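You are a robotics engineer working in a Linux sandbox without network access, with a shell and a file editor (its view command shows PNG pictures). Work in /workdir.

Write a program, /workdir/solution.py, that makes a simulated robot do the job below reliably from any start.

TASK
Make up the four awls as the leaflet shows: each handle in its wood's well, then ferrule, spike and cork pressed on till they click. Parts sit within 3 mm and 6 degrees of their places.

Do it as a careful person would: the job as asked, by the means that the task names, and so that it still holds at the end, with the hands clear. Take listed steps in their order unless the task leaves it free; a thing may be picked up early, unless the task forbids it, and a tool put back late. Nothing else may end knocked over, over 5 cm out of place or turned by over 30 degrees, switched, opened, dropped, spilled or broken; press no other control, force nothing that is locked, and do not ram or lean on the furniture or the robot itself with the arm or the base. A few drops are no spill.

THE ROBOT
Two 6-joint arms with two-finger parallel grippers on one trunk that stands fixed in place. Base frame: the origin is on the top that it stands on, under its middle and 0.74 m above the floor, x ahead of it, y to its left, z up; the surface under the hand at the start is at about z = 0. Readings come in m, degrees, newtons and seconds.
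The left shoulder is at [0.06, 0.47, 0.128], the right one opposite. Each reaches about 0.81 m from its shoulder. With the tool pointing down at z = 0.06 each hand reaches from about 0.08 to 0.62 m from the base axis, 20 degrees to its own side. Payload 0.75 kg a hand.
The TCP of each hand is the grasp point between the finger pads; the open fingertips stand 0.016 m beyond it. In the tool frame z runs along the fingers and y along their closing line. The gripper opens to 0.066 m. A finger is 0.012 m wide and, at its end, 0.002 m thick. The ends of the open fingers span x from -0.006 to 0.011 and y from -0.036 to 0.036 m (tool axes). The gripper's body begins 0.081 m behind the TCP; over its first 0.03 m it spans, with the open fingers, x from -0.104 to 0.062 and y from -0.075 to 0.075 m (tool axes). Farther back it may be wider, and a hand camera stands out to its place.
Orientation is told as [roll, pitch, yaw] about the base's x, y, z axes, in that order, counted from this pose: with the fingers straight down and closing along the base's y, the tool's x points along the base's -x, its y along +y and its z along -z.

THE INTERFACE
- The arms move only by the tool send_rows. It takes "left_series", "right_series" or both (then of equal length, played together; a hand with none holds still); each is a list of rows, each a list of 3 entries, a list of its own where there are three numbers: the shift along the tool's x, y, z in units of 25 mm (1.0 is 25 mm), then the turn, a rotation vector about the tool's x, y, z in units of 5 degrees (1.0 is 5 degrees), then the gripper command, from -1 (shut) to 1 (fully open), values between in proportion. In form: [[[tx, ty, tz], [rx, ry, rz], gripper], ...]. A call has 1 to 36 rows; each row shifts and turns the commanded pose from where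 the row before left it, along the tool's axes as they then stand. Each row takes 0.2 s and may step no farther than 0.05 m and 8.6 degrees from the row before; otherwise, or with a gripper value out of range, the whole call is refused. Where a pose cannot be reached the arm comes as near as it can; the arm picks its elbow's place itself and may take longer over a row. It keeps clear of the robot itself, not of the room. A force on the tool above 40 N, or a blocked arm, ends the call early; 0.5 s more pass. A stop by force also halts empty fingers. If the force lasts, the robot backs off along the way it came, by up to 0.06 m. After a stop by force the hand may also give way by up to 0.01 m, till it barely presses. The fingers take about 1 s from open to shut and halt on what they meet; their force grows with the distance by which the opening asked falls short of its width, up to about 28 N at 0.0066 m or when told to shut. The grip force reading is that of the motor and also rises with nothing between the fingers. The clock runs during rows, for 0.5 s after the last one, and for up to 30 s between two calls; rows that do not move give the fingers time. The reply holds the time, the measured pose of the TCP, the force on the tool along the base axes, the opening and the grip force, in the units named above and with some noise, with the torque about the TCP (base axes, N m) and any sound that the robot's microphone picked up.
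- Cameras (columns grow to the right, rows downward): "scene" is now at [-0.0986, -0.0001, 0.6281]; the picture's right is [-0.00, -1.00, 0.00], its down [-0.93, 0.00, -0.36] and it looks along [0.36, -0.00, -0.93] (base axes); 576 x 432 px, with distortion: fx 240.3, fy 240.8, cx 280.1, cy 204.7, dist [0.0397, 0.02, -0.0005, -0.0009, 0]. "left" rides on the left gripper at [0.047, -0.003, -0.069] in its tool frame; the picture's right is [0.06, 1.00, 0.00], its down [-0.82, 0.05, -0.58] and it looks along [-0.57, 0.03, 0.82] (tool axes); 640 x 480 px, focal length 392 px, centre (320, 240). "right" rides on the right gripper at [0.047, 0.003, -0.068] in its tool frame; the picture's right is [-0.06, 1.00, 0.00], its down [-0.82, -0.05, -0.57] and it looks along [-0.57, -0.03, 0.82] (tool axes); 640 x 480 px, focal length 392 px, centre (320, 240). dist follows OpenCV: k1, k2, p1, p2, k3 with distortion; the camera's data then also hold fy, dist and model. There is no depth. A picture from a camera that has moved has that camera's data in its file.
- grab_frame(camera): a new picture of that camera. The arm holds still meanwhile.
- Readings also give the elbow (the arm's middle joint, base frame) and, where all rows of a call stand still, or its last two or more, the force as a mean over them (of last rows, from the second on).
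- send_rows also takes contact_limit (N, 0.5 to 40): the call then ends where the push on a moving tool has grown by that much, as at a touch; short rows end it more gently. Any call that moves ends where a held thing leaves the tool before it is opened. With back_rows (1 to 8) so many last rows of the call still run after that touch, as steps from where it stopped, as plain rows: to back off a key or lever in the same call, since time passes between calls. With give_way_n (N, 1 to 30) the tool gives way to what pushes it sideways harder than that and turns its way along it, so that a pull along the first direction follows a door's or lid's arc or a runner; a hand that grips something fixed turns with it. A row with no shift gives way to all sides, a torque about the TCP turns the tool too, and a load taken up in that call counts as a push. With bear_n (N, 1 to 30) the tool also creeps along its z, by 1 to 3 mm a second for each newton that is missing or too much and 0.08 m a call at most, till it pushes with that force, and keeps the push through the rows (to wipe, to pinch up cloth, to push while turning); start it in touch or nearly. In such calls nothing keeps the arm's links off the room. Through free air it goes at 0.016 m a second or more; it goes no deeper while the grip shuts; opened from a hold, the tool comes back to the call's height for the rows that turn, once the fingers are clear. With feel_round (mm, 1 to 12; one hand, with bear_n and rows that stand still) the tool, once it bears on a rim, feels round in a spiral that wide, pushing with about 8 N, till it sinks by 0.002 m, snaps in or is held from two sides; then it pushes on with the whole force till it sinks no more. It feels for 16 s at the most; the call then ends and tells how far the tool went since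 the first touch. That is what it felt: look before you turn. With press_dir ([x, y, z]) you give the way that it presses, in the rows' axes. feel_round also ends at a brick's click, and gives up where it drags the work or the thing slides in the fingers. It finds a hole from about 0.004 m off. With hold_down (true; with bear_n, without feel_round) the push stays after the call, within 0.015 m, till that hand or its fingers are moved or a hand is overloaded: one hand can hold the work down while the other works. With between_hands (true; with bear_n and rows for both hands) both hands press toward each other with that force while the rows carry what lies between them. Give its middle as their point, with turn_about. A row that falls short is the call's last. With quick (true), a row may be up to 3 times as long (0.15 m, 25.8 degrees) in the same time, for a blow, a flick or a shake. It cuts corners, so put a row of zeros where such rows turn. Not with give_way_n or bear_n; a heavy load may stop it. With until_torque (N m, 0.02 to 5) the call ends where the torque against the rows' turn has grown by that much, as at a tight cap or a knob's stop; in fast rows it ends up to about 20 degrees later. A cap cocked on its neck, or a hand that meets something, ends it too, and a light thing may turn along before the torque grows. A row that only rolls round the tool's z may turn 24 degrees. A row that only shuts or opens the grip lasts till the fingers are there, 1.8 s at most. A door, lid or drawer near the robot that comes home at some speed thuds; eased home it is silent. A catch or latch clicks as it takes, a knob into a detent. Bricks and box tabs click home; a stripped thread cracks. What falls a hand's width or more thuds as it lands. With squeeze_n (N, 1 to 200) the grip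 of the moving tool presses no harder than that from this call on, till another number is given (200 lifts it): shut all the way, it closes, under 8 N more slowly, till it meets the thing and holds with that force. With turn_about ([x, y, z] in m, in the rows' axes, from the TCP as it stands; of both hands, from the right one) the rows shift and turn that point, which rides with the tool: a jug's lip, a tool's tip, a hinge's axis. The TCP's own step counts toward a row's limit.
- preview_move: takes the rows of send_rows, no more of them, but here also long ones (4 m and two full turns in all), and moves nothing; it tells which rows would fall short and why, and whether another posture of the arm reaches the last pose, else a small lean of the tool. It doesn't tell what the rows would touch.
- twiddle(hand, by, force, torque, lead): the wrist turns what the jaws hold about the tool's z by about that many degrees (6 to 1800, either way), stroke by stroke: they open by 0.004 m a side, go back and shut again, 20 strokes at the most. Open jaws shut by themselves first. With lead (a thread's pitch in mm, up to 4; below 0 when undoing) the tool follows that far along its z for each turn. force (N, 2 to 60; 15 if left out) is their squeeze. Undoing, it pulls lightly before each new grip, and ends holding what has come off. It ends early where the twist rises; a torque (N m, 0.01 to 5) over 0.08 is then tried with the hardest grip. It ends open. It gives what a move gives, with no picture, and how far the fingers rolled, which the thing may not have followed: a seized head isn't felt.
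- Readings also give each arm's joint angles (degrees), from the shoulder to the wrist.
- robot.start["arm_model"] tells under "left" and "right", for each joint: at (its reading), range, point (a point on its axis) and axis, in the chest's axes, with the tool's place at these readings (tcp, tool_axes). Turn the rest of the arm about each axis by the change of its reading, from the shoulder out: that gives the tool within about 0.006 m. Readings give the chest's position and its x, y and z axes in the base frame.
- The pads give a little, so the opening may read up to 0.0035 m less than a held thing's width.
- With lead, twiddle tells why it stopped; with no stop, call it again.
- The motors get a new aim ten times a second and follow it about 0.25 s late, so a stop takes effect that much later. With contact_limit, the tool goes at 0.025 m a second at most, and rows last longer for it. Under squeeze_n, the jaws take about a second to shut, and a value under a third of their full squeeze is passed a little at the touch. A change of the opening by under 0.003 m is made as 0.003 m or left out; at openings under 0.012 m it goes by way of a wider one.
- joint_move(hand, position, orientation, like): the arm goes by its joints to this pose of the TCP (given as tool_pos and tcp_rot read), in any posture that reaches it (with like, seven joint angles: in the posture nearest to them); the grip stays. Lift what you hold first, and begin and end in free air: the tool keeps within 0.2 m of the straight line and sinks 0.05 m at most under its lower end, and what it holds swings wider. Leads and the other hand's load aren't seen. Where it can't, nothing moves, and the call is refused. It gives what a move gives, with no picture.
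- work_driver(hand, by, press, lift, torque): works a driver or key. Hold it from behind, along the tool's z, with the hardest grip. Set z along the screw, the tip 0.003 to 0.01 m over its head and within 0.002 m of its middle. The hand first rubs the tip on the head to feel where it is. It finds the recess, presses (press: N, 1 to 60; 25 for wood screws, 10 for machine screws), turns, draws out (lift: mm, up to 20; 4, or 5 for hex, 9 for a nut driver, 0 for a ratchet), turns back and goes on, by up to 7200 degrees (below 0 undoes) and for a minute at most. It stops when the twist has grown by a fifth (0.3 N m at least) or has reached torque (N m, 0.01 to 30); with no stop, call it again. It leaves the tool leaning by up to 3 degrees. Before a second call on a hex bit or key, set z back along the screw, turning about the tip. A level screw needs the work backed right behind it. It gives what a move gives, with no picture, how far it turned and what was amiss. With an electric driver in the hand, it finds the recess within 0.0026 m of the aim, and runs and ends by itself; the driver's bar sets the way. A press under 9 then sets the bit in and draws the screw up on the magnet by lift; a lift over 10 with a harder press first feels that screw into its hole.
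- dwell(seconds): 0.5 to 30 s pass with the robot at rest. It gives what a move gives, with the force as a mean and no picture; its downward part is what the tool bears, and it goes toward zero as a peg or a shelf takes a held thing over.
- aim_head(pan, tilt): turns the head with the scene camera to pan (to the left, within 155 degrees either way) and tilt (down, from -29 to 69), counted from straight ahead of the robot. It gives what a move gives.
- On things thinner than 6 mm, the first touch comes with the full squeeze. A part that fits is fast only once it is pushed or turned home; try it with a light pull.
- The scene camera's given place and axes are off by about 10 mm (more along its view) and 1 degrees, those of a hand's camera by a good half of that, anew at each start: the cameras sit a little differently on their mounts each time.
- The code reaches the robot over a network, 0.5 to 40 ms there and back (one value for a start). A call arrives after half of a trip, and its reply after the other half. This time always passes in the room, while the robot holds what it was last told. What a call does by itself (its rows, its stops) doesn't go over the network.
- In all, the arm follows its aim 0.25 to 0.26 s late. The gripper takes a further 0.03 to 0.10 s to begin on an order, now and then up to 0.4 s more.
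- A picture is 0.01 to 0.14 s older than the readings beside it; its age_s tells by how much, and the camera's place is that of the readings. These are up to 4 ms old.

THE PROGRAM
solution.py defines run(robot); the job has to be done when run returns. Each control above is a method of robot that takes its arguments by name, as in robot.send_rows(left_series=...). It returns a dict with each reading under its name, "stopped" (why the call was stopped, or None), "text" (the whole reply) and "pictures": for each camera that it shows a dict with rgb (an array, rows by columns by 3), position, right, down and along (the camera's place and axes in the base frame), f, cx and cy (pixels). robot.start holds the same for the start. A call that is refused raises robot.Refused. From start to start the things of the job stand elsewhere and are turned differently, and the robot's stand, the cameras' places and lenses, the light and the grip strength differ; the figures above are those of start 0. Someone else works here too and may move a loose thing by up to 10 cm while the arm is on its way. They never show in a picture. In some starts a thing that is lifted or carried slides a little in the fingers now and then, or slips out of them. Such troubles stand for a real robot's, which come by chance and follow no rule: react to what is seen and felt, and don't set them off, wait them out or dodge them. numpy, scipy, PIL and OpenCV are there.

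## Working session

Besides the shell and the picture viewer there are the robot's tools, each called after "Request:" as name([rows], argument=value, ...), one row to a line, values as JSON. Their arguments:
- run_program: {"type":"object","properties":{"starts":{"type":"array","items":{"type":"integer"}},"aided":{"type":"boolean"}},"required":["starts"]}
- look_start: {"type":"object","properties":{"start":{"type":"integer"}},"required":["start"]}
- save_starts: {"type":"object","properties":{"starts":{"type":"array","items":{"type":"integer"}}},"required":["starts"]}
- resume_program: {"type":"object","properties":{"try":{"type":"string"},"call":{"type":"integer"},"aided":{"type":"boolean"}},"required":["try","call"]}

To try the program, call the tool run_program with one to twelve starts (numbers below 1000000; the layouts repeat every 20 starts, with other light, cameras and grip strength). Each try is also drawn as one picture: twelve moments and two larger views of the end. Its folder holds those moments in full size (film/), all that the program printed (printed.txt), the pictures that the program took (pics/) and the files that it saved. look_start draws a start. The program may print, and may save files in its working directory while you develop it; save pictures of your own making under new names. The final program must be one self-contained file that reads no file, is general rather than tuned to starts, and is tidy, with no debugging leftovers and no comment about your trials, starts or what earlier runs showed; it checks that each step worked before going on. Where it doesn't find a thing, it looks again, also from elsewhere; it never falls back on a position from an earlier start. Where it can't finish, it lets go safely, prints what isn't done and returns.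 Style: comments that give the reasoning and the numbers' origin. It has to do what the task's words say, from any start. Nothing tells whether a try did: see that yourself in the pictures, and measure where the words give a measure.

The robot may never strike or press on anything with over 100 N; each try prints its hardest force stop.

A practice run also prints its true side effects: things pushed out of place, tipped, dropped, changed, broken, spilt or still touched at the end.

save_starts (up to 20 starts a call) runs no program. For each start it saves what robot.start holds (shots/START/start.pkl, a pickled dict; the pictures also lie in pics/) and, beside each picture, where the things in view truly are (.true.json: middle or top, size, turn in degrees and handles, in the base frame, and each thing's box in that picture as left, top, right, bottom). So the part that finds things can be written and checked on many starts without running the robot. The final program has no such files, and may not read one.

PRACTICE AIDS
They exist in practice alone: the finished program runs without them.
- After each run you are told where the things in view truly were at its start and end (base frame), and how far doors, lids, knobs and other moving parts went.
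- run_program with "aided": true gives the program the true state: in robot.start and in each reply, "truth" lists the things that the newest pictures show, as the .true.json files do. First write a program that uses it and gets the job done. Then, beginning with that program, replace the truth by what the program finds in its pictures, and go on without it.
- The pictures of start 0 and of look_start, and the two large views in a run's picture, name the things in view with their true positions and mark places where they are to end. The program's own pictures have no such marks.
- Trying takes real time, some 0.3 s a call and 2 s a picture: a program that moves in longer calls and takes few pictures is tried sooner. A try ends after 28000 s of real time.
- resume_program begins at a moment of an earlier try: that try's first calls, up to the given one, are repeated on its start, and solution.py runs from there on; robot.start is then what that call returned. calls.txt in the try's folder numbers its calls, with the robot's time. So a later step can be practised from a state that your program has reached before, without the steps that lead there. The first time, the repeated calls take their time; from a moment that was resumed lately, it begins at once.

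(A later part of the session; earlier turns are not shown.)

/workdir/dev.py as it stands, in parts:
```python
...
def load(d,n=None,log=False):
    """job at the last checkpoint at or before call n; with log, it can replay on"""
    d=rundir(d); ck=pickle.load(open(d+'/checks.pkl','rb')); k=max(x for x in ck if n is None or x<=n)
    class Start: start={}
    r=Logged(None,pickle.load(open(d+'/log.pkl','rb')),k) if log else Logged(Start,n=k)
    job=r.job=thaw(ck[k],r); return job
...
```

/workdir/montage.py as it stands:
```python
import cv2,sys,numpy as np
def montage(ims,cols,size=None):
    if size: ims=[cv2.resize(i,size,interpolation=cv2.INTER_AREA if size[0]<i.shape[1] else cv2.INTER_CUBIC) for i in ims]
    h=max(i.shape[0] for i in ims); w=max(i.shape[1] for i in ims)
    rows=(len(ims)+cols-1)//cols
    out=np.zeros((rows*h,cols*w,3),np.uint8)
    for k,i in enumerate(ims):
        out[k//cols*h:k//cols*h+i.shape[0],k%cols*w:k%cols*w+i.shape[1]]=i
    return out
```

```bash
cd /workdir; cat src/h_plan.py src/i_job.py
```

```text
# ---------------------------------------------------------------- planning grips

# The point of the pads that meets a part's axis: 4 mm from the tips, which then clear the table
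# when they take a lying cork. The tips' own corners follow.
PAD = np.array([3, 0, 12]) * MM
TIP_CORNERS = np.array([[-2, 0, 16.4], [8, 0, 16.4]]) * MM
SLANTS = np.radians(np.arange(-100, 101, 5))  # of the fingers against a part's axis
HOVER = 5 * MM  # a part is lined up this far above where it enters
RELAY = 3.5  # the cost of setting a part down and taking it again


class Stop(Body):
    """A place for a part: its pose there, in the frame of what it then sits in, and whether it is to stay."""

    def __init__(self, kind, T, parent=None, final=False):
        super().__init__(kind.shape, T, parent)
        self.depth, self.final = kind.entry - kind.home if parent else 0, final

    @property
    def mouth(self):
        """Where the part's foot enters."""
        return apply(self.world, UP * self.depth)


def holds(station, slants=SLANTS, point=PAD):
    """Tool poses, in a part's frame, that put a point of the tool on its axis."""
    R = attitude(0, slants)
    return pose(station * UP - (R @ np.asarray(point)[..., None])[..., 0], R)


def way_back(T):
    """The empty hand comes and goes midway between straight up and the camera's line of sight, so
    that the place stays in view."""
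    return unit(UP + T[..., :3, :3] @ [0.57, 0, -0.82])


def way_in(T):
    """From where a held part comes to hover over its place; it stays short of the next awl."""
    return 0.045 * UP + 0.025 * unit(T[..., :3, :3] @ [0.57, 0, -0.82]) * [1, 1, 0]


class Planner:
    """Chooses arm, grip and way for a part. Most parts go straight to their awl. Where no arm reaches
    both places, or a lying part points the wrong way, it is set down in between and taken again."""

    def __init__(self, bench):
        self.bench, self.room, self.arms = bench, bench.room, bench.arms

    def rate(self, arm, kind, stop, hold, opening, skip):
        """For each hold: the cost of the best tool pose that gives it at the stop, and that pose."""
        upright = stop.world[2, 2] > 0.9
        spins = np.radians(np.arange(0, 360, 10) if upright else [0, 180])
        T = stop.world @ pose(R=about(Z, spins)) @ hold[:, None]
        T[..., 2, 3] += np.maximum(0, 0.8 * MM - apply(T, TIP_CORNERS)[..., 2].min(-1))
        lean = np.arctan2(-T[..., 2, 0], -T[..., 2, 2])
        rise = (stop.depth + HOVER) * UP
        way = np.stack([T] + [shifted(T, d) for d in (0.03 * way_back(T), 0.09 * way_back(T), rise, rise + way_in(T))])
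        q = arm.solve(way)
        spare = arm.spare(q).min(0)
        usable = (spare.min(-1) > 0) & (np.ptp(q, axis=0).max(-1) < 45 * DEG) & (lean > -62 * DEG) & (lean < 66 * DEG)
        cost = 1.5 * (np.maximum(0, 1 - spare / (12 * DEG)) ** 2).sum(-1) + 0.2 * (q[0, ..., 5] / 2) ** 2
        cost += (lean / ((35 if stop.parent else 55) * DEG)) ** 2
        cost[~usable] = np.inf
        if usable.any():
            gap = self.room.clearance(arm, q[:, usable].reshape(-1, 6), opening, skip, landing=True).reshape(len(way), -1).min(0)
            cost[usable] += np.where(gap > 1 * MM, 3 * np.maximum(0, 1 - gap / 0.016) ** 2, np.inf)
            eyes = apply(way[1:3, usable].reshape(-1, 4, 4), arm.camera.T[:3, 3])
            target = apply(stop.world, kind.middle if stop.parent is None else UP * max(stop.depth + 2 * MM, kind.middle[2]))
            for body in self.room.fixtures + self.bench.parts:
                if body not in skip and length(body.world[:3, 3] - target) < 0.25:
                    cost[usable] += body.hides(target, eyes).reshape(2, -1).sum(0)
        best = cost.argmin(1)
        return cost.min(1), T[np.arange(len(hold)), best]

    def rate_stop(self, arm, part, stop, hold=None):
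        kind = part.kind
        skip = self.bench.company(stop.parent) + [part]
        return self.rate(arm, kind, stop, holds(kind.station) if hold is None else hold, kind.opening, skip)

    def resting(self, part):
        """The stop at which a part is now."""
        return Stop(part.kind, part.T, part.parent)

    def relays(self, part, goals):
        """Where a part may be set down on its way: a spike in another handle or the block, the others on free table."""
        kind = part.kind
        if kind is SPIKES:
            stops = [Stop(kind, pose(UP * kind.home), handle) for handle in self.bench.of_kind(HANDLES) if handle.seated]
            stops += [Stop(kind, pose(hole), block) for block in self.bench.of_kind(HOLDER) for hole in BLOCK_HOLES]
            taken = self.bench.of_kind(SPIKES) + goals
            return [stop for stop in stops if all(length(stop.world[:3, 3] - other.world[:3, 3]) > 0.015 for other in taken)]
        spots = np.pad(grid(np.arange(0.1, 0.46, 0.025), np.arange(-0.35, 0.36, 0.025)), ((0, 0), (0, 1)))
        balls = np.vstack([self.room.robot_balls(None, False)] + [other.balls(other.world) for other in self.bench.parts if other is not part])
        free = (length(spots[:, None, :2] - balls[:, :2]) - balls[:, 3]).min(1)
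        for body in self.room.solids:
            free = np.min([free] + [solid.distance(apply(inverse(body.world), spots + 0.015 * UP)) for solid in body.shape.solids], axis=0)
        stops = []
        for wish in ([0.18, 0, 0], [0.18, 0, 0], [0.22, 0, 0], [0.22, 0.1, 0], [0.22, -0.1, 0], [0.27, 0.25, 0], [0.27, -0.25, 0]):
            k = (length(spots - wish) + 4 * np.maximum(0, 0.06 - free) + 9 * (free < 0.03)).argmin()
            if free[k] >= 0.03:
                stops.append(Stop(kind, pose(spots[k])))
                if kind is CORKS:
                    stops += [Stop(kind, kind.on_side(spots[k], a)) for a in np.radians(np.arange(0, 360, 30))]
                free = np.minimum(free, length(spots - spots[k]) - 0.01)
        return stops

    def onward(self, part, goals, relays):
        """The cost that remains once the part is at each stop, and once it is in each hold of each arm."""
        costs = np.array([[self.rate_stop(arm, part, stop)[0] for arm in self.arms] for stop in goals + relays])
        remains = np.r_[np.zeros(len(goals)), np.full(len(relays), np.inf)]
        for _ in range(3):
            in_hand = (costs + remains[:, None, None]).min(0)
            remains[len(goals):] = RELAY + (costs[len(goals):] + in_hand).min((1, 2), initial=np.inf)
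        return remains, in_hand

    def choose_grip(self, tasks, shun):
        """tasks: groups of like parts, with their goals. Returns the cheapest: part, goals, arm and tool
        pose. shun tells what to add for a part, an arm and tool poses, since such a grip has failed."""
        best, rated = (np.inf,), {}
        for relayed in (False, True):
            for parts, goals in tasks:
                if not relayed or best[0] > RELAY + 1:
                    _, in_hand = self.onward(parts[0], goals, self.relays(parts[0], goals) if relayed else [])
                    for part in parts:
                        for arm, rest in zip(self.arms, in_hand):
                            if not relayed:
                                rated[part, arm] = self.rate_stop(arm, part, self.resting(part))
                            cost, T = rated[part, arm]
                            total = cost + rest + shun(part, arm, T)
                            if total.min() < best[0]:
                                best = total.min(), part, goals, arm, T[total.argmin()]
                                note_best = (relayed, SLANTS[total.argmin()] / DEG, cost[total.argmin()])  #D
        if len(best) == 1:
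            raise Setback("no grip was within reach")
        note('plan', best[1].kind.name, best[1].middle / MM, best[3].side, '%.2f' % best[0], np.array(note_best))  #D
        return best[1:]

    def choose_stop(self, arm, goals):
        """Where the held part goes next, and the tool's pose there."""
        part = arm.held
        hold = inverse(part.T)
        hold = pose(R=about(Z, np.pi / 2 - azimuth_of(hold[:3, 1]))) @ hold
        options = [(*self.rate_stop(arm, part, stop, hold[None]), stop) for stop in goals]
        if min([cost[0] for cost, _, _ in options], default=np.inf) > RELAY + 0.5:
            relays = self.relays(part, goals)
            remains = self.onward(part, goals, relays)[0][len(goals):] if goals else np.zeros(len(relays))
            for stop, rest in zip(relays, remains):
                cost, T = self.rate_stop(arm, part, stop, hold[None])
                options.append((cost + min(rest, 50), T, stop))
        cost, T, stop = min(options, key=lambda option: option[0][0], default=([np.inf], None, None))
        if cost[0] == np.inf:
            raise Setback("there was no place within reach for the " + part.kind.name)
        note('stop', stop.final, stop.world[:3, 3] / MM, stop.world[:3, 2], '%.2f' % cost[0], 'q', arm.solve(T[0]) / DEG)  #D
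        return stop, T[0]

    def choose_press(self, part, shun):
        """The arm, tool pose, point of the tool and opening for pressing a part home. The pads alone would
        slip: so the fingertips bear on a ferrule's rim (astride the tenon) or on a cork's top, and a
        spike is pinched where it tapers."""
        kind, slants = part.kind, SLANTS[np.abs(SLANTS) < 60 * DEG]
        point = np.outer(3 + 4 * np.tanh(slants / (3 * DEG)), [MM, 0, 0]) + TIP_CORNERS[0] * UP  # the tips' lower edge
        station, opening = kind.shape.height + 1 * MM, 13.2 * MM if kind is FERRULES else 4 * MM
        if kind is SPIKES:
            point, station, opening = np.tile(PAD, (len(slants), 1)), 83 * MM, kind.opening
        stop, options = Stop(kind, pose(UP * kind.home), part.parent), []
        stop.depth = 0
        for arm in self.arms:
            cost, T = self.rate(arm, kind, stop, holds(station, slants, point), opening, self.bench.company(part.parent))
            cost += shun(part, arm, T) + 0.3 * np.abs(arm.solve(T) - arm.q).max(1)
            options.append((cost.min(), arm, T[cost.argmin()], point[cost.argmin()], opening))
            note('press plan', arm.side, cost.min(), slants[cost.argmin()] / DEG)  #D
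        best = min(options, key=lambda option: option[0])
        if best[0] == np.inf:
            raise Setback(f"the {kind.name} could not be reached for pressing")
        return best[1:]


# ---------------------------------------------------------------- the job

STEPS = (HANDLES, FERRULES, SPIKES, CORKS)  # in the leaflet's order


class Job:
    """Works through the leaflet. Every move is chosen from what the bench holds at that moment, so
    after a setback the work simply goes on from what is seen."""

    def __init__(self, robot):
        self.robot, self.bench = robot, Bench(robot)
        self.room, self.planner = self.bench.room, Planner(self.bench)
        self.tried = []  # part, arm and tool pose of each grip or press that has been begun and has not worked

    # ---- what is left to do

    def wanting(self, kind):
        """The awls whose next part is of this kind."""
        return [handle for handle in self.bench.of_kind(HANDLES)
                if handle.seated and sum(part.clicked for part in self.bench.riders(handle)) == STEPS.index(kind) - 1]

    def goals(self, part):
        """Where a part may go to stay. Spikes fill the wells from the far end, so that an empty handle
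        nearer to the block can pass them from one arm to the other."""
        kind = part.kind
        if kind is HANDLES:
            return [Stop(kind, self.bench.socket(part), self.bench.rack, True)]
        handles = self.wanting(kind)
        if kind is SPIKES:
            handles = [max(handles, key=lambda handle: length(handle.middle - part.middle))]
        return [Stop(kind, pose(UP * kind.home), handle, True) for handle in handles]

    def undone(self):
        done = {(part.parent.wood if part.clicked else part.wood, part.kind)
                for part in self.bench.parts if part.clicked or (part.seated and part.kind is HANDLES)}
        return [f"{kind.name} of the {wood.lower()} awl" for kind in STEPS for wood in WOODS if (wood, kind) not in done]

    def shun(self, part, arm, T):
        """After a failure, other parts and other ways to come at this one go first."""
        cost = np.zeros(len(T))
        for other, used, before in self.tried:
            if other is part:
                cost += 0.5 + (used is arm) * 1.5 * np.exp(-((T - before)[:, :3, :3] ** 2).sum((1, 2)) / 0.5)
        return cost

    # ---- the hand's moves

    def approach(self, arm, part, T, opening, gap=0.0):
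        """Brings the empty hand to a pose at a part, or a gap above it, looking twice on the way."""
        arm.set_opening(opening, wait=False)
        self.room.travel(arm, shifted(T, 0.09 * way_back(T)))
        station = (apply(T, PAD) - part.world[:3, 3]) @ part.world[:3, 2] * UP
        for far in (True, False):
            before = part.world
            self.bench.see(arm, part, far)
            R = rotation_onto(before[:3, 2], part.world[:3, 2]) if not part.upright else np.eye(3)
            moved = pose(apply(part.world, station), R) @ pose(-apply(before, station)) @ T
            note('approach', part.kind.name, far, twist_to(T, moved) * TW)  #D
            if (length(twist_to(T, moved).reshape(2, 3)) > [0.015, 15 * DEG]).any():
                raise Setback(f"the {part.kind.name} was not where it had been")
            T = shifted(moved, UP * max(0, 0.8 * MM - apply(moved, TIP_CORNERS)[:, 2].min()))
            if far:
                way = arm.solve(np.array([shifted(T, back * way_back(T)) for back in (0, 0.03, 0.06)]))
                if self.room.clearance(arm, way, opening, self.bench.company(part.parent) + [part], landing=True).min() < -1.5 * MM:
                    raise Setback(f"something stood in the way to the {part.kind.name}")
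            arm.slide(shifted(T, 0.03 * way_back(T) if far else gap * UP))
        for _ in range(2):
            pad, goal = apply(arm.hand.T, PAD), apply(T, PAD) + gap * UP
            note('trim', (goal - pad) / MM)  #D
            if length(goal - pad) < 1.2 * MM:  # every move errs by about half of that
                break
            arm.trim(pad, goal)

    def withdraw(self, arm, kind):
        arm.set_opening(kind.opening)
        arm.held = None
        arm.slide(0.06 * way_back(arm.hand.T))

    def take(self, arm, part, T):
        kind, depth = part.kind, self.planner.resting(part).depth
        self.approach(arm, part, T, kind.opening)
        arm.set_opening(0)
        note('grip', kind.name, arm.opening / MM)  #D
        if not kind.fits(arm.opening):
            self.withdraw(arm, kind)
            raise Setback(f"the fingers missed the {kind.name}")
        # The pads have centred it between them.
        part.attach(arm.hand)
        axis, pad = part.T[:3, 2], apply(part.T, UP * kind.station)
        part.T = pose(pad * [1, 0, 1], rotation_onto(axis, axis * [1, 0, 1])) @ pose(-pad) @ part.T
        part.seated, arm.held = False, part
        arm.slide((depth + HOVER) * UP, free=False, step=0.005)
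        arm.slide(way_in(arm.hand.T))
        self.bench.see_held(arm, self.bench.look(arm))

    def over(self, arm, stop, height):
        """The tool pose that holds the part in line with its stop, at a height over the mouth."""
        T, axis = arm.held.world, UP if stop.parent else stop.world[:3, 2]
        return pose(stop.mouth + height * UP, rotation_onto(T[:3, 2], axis)) @ pose(-T[:3, 3]) @ arm.hand.T

    def size_up(self, arm, stop):
        """Looks at the held part and at where it is to go."""
        picture = self.bench.look(arm)
        if isinstance(stop.parent, Part):
            self.bench.see_base(arm, picture, stop.parent)
        self.bench.see_held(arm, picture)
        if not arm.held.kind.fits(arm.opening):
            raise Setback(f"the {arm.held.kind.name} was not between the fingers")
        return picture

    def insert(self, arm, stop):
        """Lines the part up and dips it in by the shoulder alone, which presses with some 8 N if it lands
        on the rim. One picture tells least along its line of sight, so further tries go that way."""
        part = arm.held
        for offset in (0, 0, 1.5, -1.5, 3, -3):
            picture = self.size_up(arm, stop)
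            for _ in range(2):
                note('line up', (stop.mouth + HOVER * UP - part.world[:3, 3]) / MM, 'axis', part.world[:2, 2] / DEG)  #D
                if length(stop.mouth + HOVER * UP - part.world[:3, 3]) < 3 * MM and angle_between(part.world[:3, 2], UP) < 2 * DEG:
                    break
                arm.slide(self.over(arm, stop, HOVER))
                picture = self.size_up(arm, stop)
            foot = part.world[:3, 3]
            arm.trim(foot, stop.mouth + offset * MM * unit((foot - picture.eye) * [1, 1, 0]), 6 * MM)
            note('dipped', offset, (part.world[:3, 3] - stop.mouth) / MM, self.robot.last[arm.side + '_force'])  #D
            self.size_up(arm, stop)
            note('dipped seen', (part.world[:3, 3] - stop.mouth) / MM)  #D
            if part.world[2, 3] < stop.mouth[2] - 3 * MM:
                return
            arm.lift(part.world[:3, 3], stop.mouth[2] + HOVER - part.world[2, 3])
        raise Setback(f"the {part.kind.name} would not go in")

    def deliver(self, arm, goals):
        """Takes the held part to its next stop and leaves it there."""
        part, kind, clicks = arm.held, arm.held.kind, arm.clicks
        stop, T = self.planner.choose_stop(arm, goals)
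        self.room.travel(arm, shifted(T, (stop.depth + HOVER) * UP + way_in(T)))
        hold = part.T
        picture = self.size_up(arm, stop)
        if (length(twist_to(hold, part.T).reshape(2, 3)) > [0.012, 8 * DEG]).any():
            raise Setback(f"the {kind.name} slid in the fingers")
        if not stop.parent:
            self.bench.notice(arm, picture, keen=False)
            if any(length(other.middle - stop.mouth) < 0.025 for other in self.bench.parts):
                raise Setback("the place for setting down was taken")
        arm.slide(self.over(arm, stop, HOVER))
        if stop.parent:
            self.insert(arm, stop)
        else:
            self.size_up(arm, stop)
        # The catch holds a part 1 mm short of home until it is pressed.
        rest = stop.world[2, 3] + (1 * MM if stop.parent and kind is not HANDLES else 0)
        for _ in range(2):
            if part.world[2, 3] > rest + 1 * MM:
                arm.slide((rest - part.world[2, 3]) * UP, free=False, step=0.004)
                note('lowered', (part.world[:3, 3] - stop.world[:3, 3]) / MM, self.robot.last[arm.side + '_force'])  #D
        if part.world[2, 3] > rest + 0.4 * max(stop.depth, 0.01):
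            raise Setback(f"the {kind.name} stuck on its way in")
        part.parent, part.T, part.seated, part.range = stop.parent, stop.T, stop.final, 0.2
        self.withdraw(arm, kind)
        part.clicked = part.seated and kind is not HANDLES and arm.clicks > clicks

    def press(self, part):
        """Presses a part that sits on its awl till it clicks."""
        kind = part.kind
        arm, T, point, opening = self.planner.choose_press(part, self.shun)
        self.tried.append((part, arm, T))
        clicks, gap = arm.clicks, 0 if kind is SPIKES else 3 * MM
        self.approach(arm, part, T, opening, gap)
        if kind is SPIKES:
            arm.set_opening(0)
            note('grip', kind.name, arm.opening / MM)  #D
        else:
            arm.lift(apply(arm.hand.T, point), -gap - 1 * MM)
        part.clicked = arm.clicks > clicks or arm.press(apply(arm.hand.T, point), 45, 9 * MM)
        if kind is not SPIKES:
            arm.slide(6 * MM * UP, free=False)
        self.withdraw(arm, kind)
        if not part.clicked:
            raise Setback(f"the {kind.name} did not click")

    # ---- the order of things

    def advance(self, kind):
        """Does the next thing toward fitting all parts of a kind. Tells whether there was any."""
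        bench = self.bench
        for arm in bench.arms:
            if arm.held:
                self.deliver(arm, self.goals(arm.held))
                self.tried = [entry for entry in self.tried if not entry[0].seated]
                return True
        for part in bench.of_kind(kind):
            if part.seated and not part.clicked and kind is not HANDLES:
                self.press(part)
                return True
        wanted = 4 - sum(part.seated for part in bench.of_kind(kind)) if kind is HANDLES else len(self.wanting(kind))
        if not wanted:
            return False

        def loose():
            return [part for part in bench.of_kind(kind) if not part.seated]

        if not loose() and not bench.search(loose, bench.last_place.pop(kind, None)):
            raise Setback(f"no {kind.name} was found")
        groups = [[part] for part in loose()] if kind is HANDLES else [loose()]
        part, _, arm, T = self.planner.choose_grip([(parts, self.goals(parts[0])) for parts in groups], self.shun)
        self.tried.append((part, arm, T))
        self.take(arm, part, T)
        return True

    def recover(self):
        """Finds out whether a held part is still there, and lifts the hands clear."""
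        for arm in self.bench.arms:
            try:
                if arm.held:
                    arm.set_opening(0)
                    if not arm.held.kind.fits(arm.opening):
                        self.bench.forget(arm.held)
                        arm.held = None
                elif arm.grip == -1:
                    arm.set_opening(arm.opening + 0.014)
                if arm.hand.T[2, 3] < 0.2:
                    arm.slide(0.04 * UP, free=False)
                if not arm.in_step:
                    arm.get_in_step()
            except (Setback, self.robot.Refused) as trouble:
                print("While backing off:", trouble)

    def persist(self, step, patience):
        """Repeats a step until it has nothing more to do, or has failed too often."""
        while patience:
            try:
                if not step():
                    return True
            except (Setback, self.robot.Refused) as trouble:
                print("Setback:", trouble)
                note('SETBACK', trouble)  #D
                patience -= 1
                self.recover()
        return False

    def run(self):
        bench = self.bench
        bench.prepare()
        self.persist(lambda: bench.search(lambda: len(bench.of_kind(HANDLES)) == 4 and bench.of_kind(HOLDER)) and False, 3)
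        for kind in STEPS:
            self.persist(lambda: self.advance(kind), 12)
        for arm in bench.arms:
            self.room.park(arm)
        print("Not done:", self.undone())
```

```bash
cd /workdir; cat devhook.py dev.py e5.py e7.py t_plan.py t_p2.py pv.py cmpf.py; ls
```

```text
# ======== development only ========
import pickle, time, sys, os, traceback, io, base64
np.set_printoptions(precision=1, suppress=True, linewidth=190, floatmode='fixed')
TW = np.array([1e3, 1e3, 1e3, 57.3, 57.3, 57.3])
DEV = {}
def note(*a):
    r = DEV.get('robot')
    print('[%d]' % r.n if r else '', *[('%.2f' % x if isinstance(x, (float, np.floating)) else x) for x in a], flush=True)
def draw(pic, bodies, blockers, gain=None):
    im = np.clip(pic.rgb[:, :, ::-1] * (gain or min(2.5, 215 / np.percentile(pic.rgb, 95))), 0, 255).astype('u1')
    for b in bodies:
        col = (0, 0, 255) if isinstance(b, Part) and b.kind is HANDLES else (255, 0, 255) if isinstance(b, Part) else (0, 255, 0)
        px = np.round(pic.outline(b, blockers)[1]).astype(int); im[px[:, 1], px[:, 0]] = col
    return im[::-1, ::-1].copy()
def _names(): return {k: v for k, v in globals().items() if isinstance(v, (type, Kind, Turned, Compound)) and k[0] != '_' and k[0].isupper() and k != 'Rotation'}
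def freeze(o):
    ids = {id(v): k for k, v in _names().items()}
    class P(pickle.Pickler):
        def persistent_id(self, x): return 'robot' if isinstance(x, Logged) else ids.get(id(x))
    f = io.BytesIO(); P(f).dump(o); return f.getvalue()
def thaw(data, robot):
    class U(pickle.Unpickler):
        def persistent_load(self, k): return robot if k == 'robot' else globals()[k]
    return U(io.BytesIO(data)).load()
class Abort(BaseException): pass
class Logged:
    """Logs every call; replays a log when there is no real robot."""
    def __init__(self, robot, replay=None, n=0):
        self.real, self.replay, self.n = robot, replay, n
        self.log = {}; self.start = self.last = robot.start if robot else replay[n][2]; self.Refused = getattr(robot, 'Refused', KeyError); self.spent = 0
        self.log[n] = ('start', {}, {k: v for k, v in self.start.items()}); self.checks = {}; self.truth = []; self.pending = None; self.job = None; self.stop_at = None; DEV['robot'] = self
    def flush(self):
        if self.pending and self.job and self.real:
            n, arm, pic = self.pending; b = self.job.bench
            cv2.imwrite('o%04d.png' % n, draw(pic, [arm.hand, b.rack] + b.parts, b.blockers(arm)), [cv2.IMWRITE_PNG_COMPRESSION, 1])
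        self.pending = None
    def check(self):
        self.checks[self.n] = freeze(self.job)
    def __getattr__(self, name):
        def call(**kw):
            self.flush(); n = self.n + 1
            if self.real is None:
                if n not in self.replay or self.replay[n][0] != name or n == self.stop_at: raise Abort(n, name)
                rep = self.replay[n][2]
                for s in rep.get('pictures', {}).values():
                    if isinstance(s['rgb'], bytes): s['rgb'] = cv2.imdecode(np.frombuffer(s['rgb'], 'u1'), 1)
            else:
                t = time.time()
                try: rep = getattr(self.real, name)(**kw)
                except self.Refused as e:
                    note('REFUSED', name, e); raise
                self.spent += time.time() - t
                small = dict(rep); small['pictures'] = {k: dict(s, rgb=cv2.imencode('.png', s['rgb'])[1].tobytes()) for k, s in (rep.get('pictures') or {}).items()} if name == 'grab_frame' else {}
                self.log[n] = (name, kw, small)
            self.n = n
            if name != 'grab_frame': self.last = rep
            elif rep.get('truth'): self.truth = rep['truth']
            if rep.get('stopped') or rep.get('heard'): note('!!', rep.get('stopped'), rep.get('heard'))
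            return rep
        return call
_picture, _advance, _recover = Arm.picture, Job.advance, Job.recover
def _pic(self):
    p = _picture(self); self.robot.pending = (self.robot.n, self, p); DEV['pic'] = p; DEV['arm'] = self; return p
def _adv(self, kind):
    self.robot.check(); return _advance(self, kind)
def _rec(self):
    DEV['setbacks'] = DEV.get('setbacks', 0) + 1
    if DEV['setbacks'] > DEV.get('most', 8): raise Abort('too many setbacks')
    return _recover(self)
Arm.picture, Job.advance, Job.recover = _pic, _adv, _rec
def dev_run(robot, body, state=None, n=0):
    robot = Logged(robot, n=n); t0 = time.time(); c0 = time.process_time()
    job = robot.job = thaw(state, robot) if state else Job(robot)
    try: body(job)
    except (Exception, Abort): traceback.print_exc(file=sys.stdout)
    finally:
        robot.flush(); robot.check(); pickle.dump(robot.checks, open('checks.pkl', 'wb')); pickle.dump(robot.log, open('log.pkl', 'wb'))
        print('spent %.0f of %.0f s, cpu %.0f, calls %d, t %.0f' % (robot.spent, time.time() - t0, time.process_time() - c0, robot.n, robot.last['t'])); print(' ' * 2700)
import pickle, glob, json, sys, time
from montage import *
exec(''.join(open(f).read() for f in sorted(glob.glob('/workdir/src/[a-y]_*.py'))))
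exec(open('/workdir/devhook.py').read())
np.set_printoptions(precision=2, suppress=True, linewidth=190, floatmode='fixed')
TW=np.array([1e3,1e3,1e3,57.3,57.3,57.3])
def overlay(pic,bodies,blockers,crop=None,zoom=1,gain=1.0,flip=True):
    im=np.clip(pic.rgb[:,:,::-1]*gain,0,255).astype('u1'); o=np.zeros(2)
    if crop is not None:
        (u,v),h=crop; u=int(np.clip(u,h,pic.size[0]-h)); v=int(np.clip(v,h,pic.size[1]-h)); im=im[v-h:v+h,u-h:u+h]; o=np.array([u-h,v-h])
    im=cv2.resize(im,None,fx=zoom,fy=zoom,interpolation=cv2.INTER_CUBIC)
    for b,col in zip(bodies,[(0,0,255),(0,255,0),(255,0,255),(255,255,0),(0,255,255)]*9):
        for u in pic.outline(b,blockers)[1]: cv2.circle(im,tuple(int(round(a)) for a in (u-o+.5)*zoom-.5),1 if zoom>2 else 0,col,-1)
    return im[::-1,::-1].copy() if flip else im
def logpic(e):
    hand=Body(finger_shape(e['opening']),e['hand']); cam=Body(None,e['cam'],hand); return Picture(e['shot'],cam),hand
def section(pic,T,half,z0,z1,res=8,gain=1.0):
    z=T[:3,2]; x=unit(np.cross(z,pic.eye-T[:3,3]))
    u,v=np.meshgrid(np.arange(-half*res,half*res+1)/res,np.arange(z1*res,z0*res-1,-1)/res)
    P=T[:3,3]+u[...,None]*MM*x+v[...,None]*MM*z; px=pic.project(P)[0].astype('f4')
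    return np.clip(cv2.remap(pic.rgb,px[...,0],px[...,1],cv2.INTER_CUBIC)[:,:,::-1]*gain,0,255).astype('u1')
def hcat(ims):
    h=max(i.shape[0] for i in ims); return np.hstack([np.pad(i,((0,h-i.shape[0]),(0,4),(0,0))) for i in ims])
def sets():
    return {int(f.split('start')[1].split('/')[0]):pickle.load(open(f,'rb')) for f in sorted(glob.glob('/workdir/runs/02[01]*/pics.pkl'))}
KN={k.name:k for k in (HANDLES,FERRULES,SPIKES,CORKS,HOLDER)}
def rundir(d): return d if '/' in d else '/workdir/runs/'+d
def load(d,n=None,log=False):
    """job at the last checkpoint at or before call n; with log, it can replay on"""
    d=rundir(d); ck=pickle.load(open(d+'/checks.pkl','rb')); k=max(x for x in ck if n is None or x<=n)
    class Start: start={}
    r=Logged(None,pickle.load(open(d+'/log.pkl','rb')),k) if log else Logged(Start,n=k)
    job=r.job=thaw(ck[k],r); return job
def replay(d,n):
    """the job just after it has dealt with call n"""
    job=load(d,n,True); job.robot.stop_at=n+1; DEV['most']=99
    try: job.work()
    except Abort as e: print('stopped',e)
    return job
def run(robot):
    dev_run(robot, lambda job: job.run())
def run(robot):
    def body(job):
        b = job.bench; b.prepare(); job.robot.check()
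        b.search(lambda: all(len(b.of_kind(k)) >= 4 for k in STEPS))
        note('found', [len(b.of_kind(k)) for k in STEPS])
    dev_run(robot, body)
from dev import *
import resource
QUIET=[True]
_note=note
LOG=[]
def note(*a): LOG.append(a)
import dev; dev.note=note
def layout(s):
    job=load('%s_start%d'%('027' if s<10 else '028',s)); b=job.bench
    if s==16:
        t=[t for r in pickle.load(open('runs/028_start16/log.pkl','rb')).values() for t in r[2].get('truth') or [] if t['centre'][:2]==[0.307,0.028]][0]
        b.parts.append(Part(CORKS,CORKS.on_side(np.array([0.3055,0.030,0.008]),(t['yaw'])*DEG)))
    if s==11: b.parts.remove(b.of_kind(CORKS)[-1])
    if s==14: b.block.T=shifted(b.block.T,[0.009,0.015,0])
    for a in b.arms: a.q=b.room.home(a); a.correct(None); a.opening=0.03
    return job
def sim(job,routes=True):
    b=job.bench; P=job.planner; out=[]
    for k in STEPS:
        out.append('|')
        for it in range(14):
            todo=[p for p in b.of_kind(k) if not p.seated]
            if not todo: break
            t=time.time()
            groups=[[p] for p in todo] if k is HANDLES else [todo]
            try: part,g,arm,T=P.choose_grip([(ps,job.goals(ps[0])) for ps in groups],lambda *a:0)
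            except Setback as e: out.append('FAIL %s %s'%(k.name,[(p.middle[:2]*1e3).round().astype(int).tolist() for p in todo])); 
            else:
                c=float(LOG[-1][4]); r=''
                def route(T):
                    try: b.room.route(arm,arm.solve(T)); return ''
                    except Setback: return 'R!'
                    finally: arm.q=arm.solve(T); arm.correct(None)
                arm.opening=k.opening
                if routes: r+=route(shifted(T,0.09*way_back(T)))
                arm.q=arm.solve(T); arm.correct(None); depth=P.resting(part).depth; part.attach(arm.hand); arm.held=part; arm.opening=k.width
                arm.q=arm.solve(shifted(T,(depth+HOVER)*UP+way_in(T))); arm.correct(None)
                try: stop,T2=P.choose_stop(arm,job.goals(part))
                except Setback: out.append('NOSTOP'); b.parts.remove(part); arm.held=None; continue
                if routes: r+=route(shifted(T2,(stop.depth+HOVER)*UP+way_in(T2)))
                part.parent=stop.parent; part.T=stop.T; part.seated=stop.final; arm.held=None; arm.opening=k.opening
                arm.q=arm.solve(shifted(T2,0.06*way_back(T2))); arm.correct(None)
                out.append('%s%.1f%s%s'%(arm.side[0],c,'' if stop.final else '>',r))
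                if stop.final and k is not HANDLES:
                    try: P.choose_press(part,lambda *a:0); pc=min(x[2] for x in LOG[-2:]); out[-1]+='/%.1f'%pc if pc>1 else ''
                    except Setback: out[-1]+='/NOPRESS'
                    part.clicked=True
                if routes and route(arm.chain.forward(b.room.home(arm))): out[-1]+='H!'
                arm.q=b.room.home(arm); arm.correct(None)
                continue
            for p,h in zip(todo,job.wanting(k) if k is not HANDLES else todo):
                if k is HANDLES: p.parent,p.T=b.rack,b.socket(p)
                else: p.parent,p.T,p.clicked=h,pose(UP*k.home),True
                p.seated=True
    return ' '.join(out)
if __name__=='__main__':
    for s in map(int,sys.argv[1:]):
        t=time.time(); job=layout(s); print(s,(job.bench.rack.T[:2,3]*1e3).round(),sim(job),'t%.0f'%(time.time()-t),flush=True)
from t_plan import *
def to_corks(s):
    job=layout(s); b=job.bench
    for p in b.of_kind(HANDLES): p.parent,p.T,p.seated=b.rack,b.socket(p),True
    for k in (FERRULES,SPIKES):
        for p,h in zip(b.of_kind(k),b.of_kind(HANDLES)): p.parent,p.T,p.clicked,p.seated=h,pose(UP*k.home),True,True
    return job
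def show(c): return ''.join('.' if x==np.inf else '%d'%min(9,x) for x in c)
if __name__=='__main__':
  for s in map(int,sys.argv[1:]):
    job=to_corks(s); b=job.bench; P=job.planner; part=b.of_kind(CORKS)[0]
    print(s,'rack',b.rack.T[:3,3],'slants -100..100; | at 0')
    def line(name,stop,part):
        print('%-28s'%name,'   '.join((lambda t:t[:20]+'|'+t[20:])(show(P.rate_stop(a,part,stop)[0])) for a in b.arms))
    goals=job.goals(part)
    for g in goals: line('goal %s'%(g.world[:2,3]*1e3).round(),g,part)
    for p in b.of_kind(CORKS): line('cork %s %d'%((p.middle[:2]*1e3).round().astype(int),azimuth_of(p.T[:3,2])/DEG),P.resting(p),p)
    for r in P.relays(part,goals):
        if s in (6,): 
            c=np.array([P.rate_stop(a,part,r)[0] for a in b.arms])
            if r.T[2,2]>.9 or (c[:,np.abs(SLANTS)<55*DEG]<9).any(): line('relay %s %d'%((r.T[:2,3]*1e3).round().astype(int),azimuth_of(r.T[:3,2])/DEG if r.T[2,2]<.9 else 999),r,part)
import sys,glob,cv2,numpy as np
from montage import *
run=sys.argv[1]; ims=[]; have=sorted(int(f[-8:-4]) for f in glob.glob('/workdir/runs/%s/o[0-9]*.png'%run))
for n in sys.argv[2:]:
    k=max(h for h in have if h<=int(n)); im=cv2.imread('/workdir/runs/%s/o%04d.png'%(run,k)); cv2.putText(im,'[%d]'%k,(5,20),0,0.6,(0,0,255),2); ims.append(im)
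cv2.imwrite('v/m.png',montage(ims,min(3 if len(ims)>4 else 2,len(ims))))
from dev import *
T=pickle.load(open('allT.pkl','rb'))
for d in sorted(glob.glob('runs/%s_start*'%sys.argv[1]),key=lambda d:int(d.split('start')[1])):
    s=int(d.split('start')[1]); txt=open(d+'/printed.txt').read(); job=load(d)
    out=[]
    for t in T[s%20]:
        k=[k for k in STEPS if k.name in t['name']]
        if not k: continue
        ps=job.bench.of_kind(k[0]); c=np.array(t['centre'])
        e=min([length((p.middle-c)[:2]) for p in ps],default=1)
        if e>0.006: out.append((t['name'],t['centre'][:2],round(e*1e3)))
    print(s,[len(job.bench.of_kind(k)) for k in STEPS],[l for l in txt.split('\n') if l.startswith('spent')],out, 'TRACE' if 'Trace' in txt else '')
__pycache__
allT.pkl
an.py
calfits.pkl
cmpf.py
dev.py
devhook.py
e1.py
e2.py
e3.py
e4.py
e5.py
e6.py
e7.py
ed.py
fing.pkl
heard.py
map.py
mk.sh
montage.py
old
pics
plot.py
pv.py
rackfit.pkl
racks.pkl
runs
sheet.py
shots
solution.py
src
start0
t_colour.py
t_det.py
t_h.py
t_j.py
t_j2.py
t_j3.py
t_j4.py
t_j5.py
t_label.py
t_p2.py
t_plan.py
top0.py
top1.py
v
vis0.py
```

```bash
cd /workdir; ls runs | tail -30; ls runs/028_start16 | head -20; ls shots | head; ls shots/6 shots/6/pics; python -c "
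import pickle
T=pickle.load(open('allT.pkl','rb'))
for t in T[6]: print(t)
"; cat map.py | head -40
```

```text
023_start7
023_start8
023_start9
024_start6
025_start1
025_start3
025_start8
026_start14
026_start17
026_start5
027_start0
027_start1
027_start2
027_start3
027_start4
027_start5
027_start6
027_start7
027_start8
027_start9
028_start10
028_start11
028_start12
028_start13
028_start14
028_start15
028_start16
028_start17
028_start18
028_start19
calls.txt
checks.pkl
film
film.png
log.pkl
o0010.png
o0012.png
o0014.png
o0016.png
o0018.png
o0020.png
o0022.png
o0024.png
o0027.png
o0029.png
o0031.png
o0033.png
o0035.png
o0037.png
o0039.png
0
1
10
11
12
13
14
15
16
17
shots/6:
pics
start.pkl

shots/6/pics:
000_left.json
000_left.png
000_left.true.json
000_right.json
000_right.png
000_right.true.json
000_scene.json
000_scene.png
000_scene.true.json
{'name': 'blackwood handle', 'centre': [0.443, 0.298, 0.04], 'size': [0.034, 0.034, 0.08], 'yaw': 68.0, 'tilt': 0, 'foot_top_z': [0.0, 0.08], 'box': [452, 193, 471, 239]}
{'name': 'boxwood handle', 'centre': [0.36, -0.116, 0.04], 'size': [0.034, 0.034, 0.08], 'yaw': 103.0, 'tilt': 0, 'foot_top_z': [0.0, 0.08]}
{'name': 'padauk handle', 'centre': [0.085, 0.029, 0.04], 'size': [0.034, 0.034, 0.08], 'yaw': 83.0, 'tilt': 0, 'foot_top_z': [0.0, 0.08]}
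{'name': 'purpleheart handle', 'centre': [0.164, 0.342, 0.04], 'size': [0.034, 0.034, 0.08], 'yaw': 113.0, 'tilt': 0, 'foot_top_z': [0.0, 0.08]}
{'name': 'brass ferrule', 'centre': [0.182, 0.234, 0.007], 'size': [0.016, 0.016, 0.014], 'yaw': 158.0, 'tilt': 0, 'foot_top_z': [0.0, 0.014]}
{'name': 'steel spike', 'centre': [0.211, -0.251, 0.052], 'size': [0.005, 0.005, 0.092], 'yaw': 69.0, 'tilt': 0, 'foot_top_z': [0.006, 0.098]}
{'name': 'cork guard', 'centre': [0.31, 0.034, 0.008], 'size': [0.017, 0.017, 0.024], 'yaw': 71.0, 'tilt': 91, 'foot_top_z': [0.0, 0.017], 'box': [71, 0, 124, 37]}
{'name': 'brass ferrule', 'centre': [0.118, 0.193, 0.007], 'size': [0.016, 0.016, 0.014], 'yaw': -156.0, 'tilt': 0, 'foot_top_z': [0.0, 0.014]}
{'name': 'steel spike', 'centre': [0.197, -0.288, 0.052], 'size': [0.005, 0.005, 0.092], 'yaw': 69.0, 'tilt': 0, 'foot_top_z': [0.006, 0.098]}
{'name': 'cork guard', 'centre': [0.174, -0.091, 0.008], 'size': [0.017, 0.017, 0.024], 'yaw': -62.0, 'tilt': 91, 'foot_top_z': [0.0, 0.017]}
{'name': 'brass ferrule', 'centre': [0.181, 0.167, 0.007], 'size': [0.016, 0.016, 0.014], 'yaw': 115.0, 'tilt': 0, 'foot_top_z': [0.0, 0.014]}
{'name': 'steel spike', 'centre': [0.183, -0.326, 0.052], 'size': [0.005, 0.005, 0.092], 'yaw': 69.0, 'tilt': 0, 'foot_top_z': [0.006, 0.098]}
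{'name': 'cork guard', 'centre': [0.141, -0.136, 0.008], 'size': [0.017, 0.017, 0.024], 'yaw': -108.0, 'tilt': 91, 'foot_top_z': [0.0, 0.017]}
{'name': 'brass ferrule', 'centre': [0.351, 0.117, 0.007], 'size': [0.016, 0.016, 0.014], 'yaw': 46.0, 'tilt': 0, 'foot_top_z': [0.0, 0.014], 'box': [230, 73, 258, 104]}
{'name': 'steel spike', 'centre': [0.169, -0.363, 0.052], 'size': [0.005, 0.005, 0.092], 'yaw': 69.0, 'tilt': 0, 'foot_top_z': [0.006, 0.098]}
{'name': 'cork guard', 'centre': [0.349, -0.174, 0.008], 'size': [0.017, 0.017, 0.024], 'yaw': -73.0, 'tilt': 91, 'foot_top_z': [0.0, 0.017]}
import pickle,json,glob,cv2,numpy as np
from montage import *
racks=pickle.load(open('racks.pkl','rb'))
outs=[];allT={}
for s in range(20):
    T={}
    for f in glob.glob(f'shots/{s}/pics/*.true.json'):
        for t in json.load(open(f))['things']: T[(t['name'],tuple(t['centre']))]=t
    allT[s]=list(T.values())
    im=np.full((290,440,3),40,'u1'); P=lambda x,y:(int((0.55-y)*400),int((0.65-x)*400))
    rx,ry,_=racks[s]; cv2.rectangle(im,P(rx-.046,ry-.145),P(rx+.03,ry+.145),(60,100,160),1)
    for d in (.096,.032,-.032,-.096): cv2.circle(im,P(rx,ry+d),7,(60,100,160),1)
    for sg in(1,-1): cv2.circle(im,P(.06,sg*.47),20,(128,128,128),1); cv2.circle(im,P(.06,sg*.47),int(.55*400),(70,70,70),1)
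    cv2.circle(im,P(0,0),20,(128,128,128),1)
    for t in T.values():
        x,y,_=t['centre']; n=t['name']
        if 'handle' in n: cv2.circle(im,P(x,y),7,dict(bl=(150,150,150),bo=(0,220,220),pa=(0,0,255),pu=(200,0,200))[n[:2]],-1)
        elif 'ferr' in n: cv2.circle(im,P(x,y),4,(0,200,255),1)
        elif 'spike' in n: cv2.circle(im,P(x,y),2,(255,255,255),-1)
        elif 'cork' in n:
            a=np.radians(t['yaw']); cv2.circle(im,P(x,y),3,(100,255,100),-1); cv2.line(im,P(x,y),P(x+.04*np.cos(a),y+.04*np.sin(a)),(100,255,100))
    cv2.putText(im,'%d n=%d'%(s,len(T)),(3,14),0,0.5,(255,255,255)); im[-1]=255; im[:,-1]=255; outs.append(im)
cv2.imwrite('v/map.png',montage(outs,4)); pickle.dump(allT,open('allT.pkl','wb'))
```

Request:
look_start(start=6)

```text
t: 0.0
left_tool_pos: [0.317, 0.1581, 0.2209]
left_tcp_rot: [0.6, 0.5, 0.0]
left_force: [-0.1, 0.0, 0.4]
left_wrist_torque: [-0.01, -0.01, -0.02]
left_opening: 0.066
left_finger_force: 0.0
left_joint angles: [50.5, 9.3, 0.0, 79.6, 0.1, 91.9, 50.5]
left_elbow: [0.128, 0.3873, 0.415]
right_tool_pos: [0.3377, -0.1064, 0.22]
right_tcp_rot: [-0.6, 0.4, 0.1]
right_force: [-0.1, 0.3, 0.5]
right_wrist_torque: [0.02, -0.02, 0.0]
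right_opening: 0.066
right_finger_force: 0.0
right_joint angles: [52.6, 20.7, 0.0, 63.1, 0.0, 96.9, 52.5]
right_elbow: [0.1581, -0.3409, 0.3879]
chest position: [0.0001, 0.0001, 0.1279]
chest axes: [[1.0, 0.0004, 0.0], [-0.0004, 1.0, 0.0], [0.0, 0.0, 1.0]]
head pan, tilt: [-1.4, 61.1]
pictures: runs/029_start6/pics/000_scene.png, runs/029_start6/pics/000_right.png, runs/029_start6/pics/000_left.png
```

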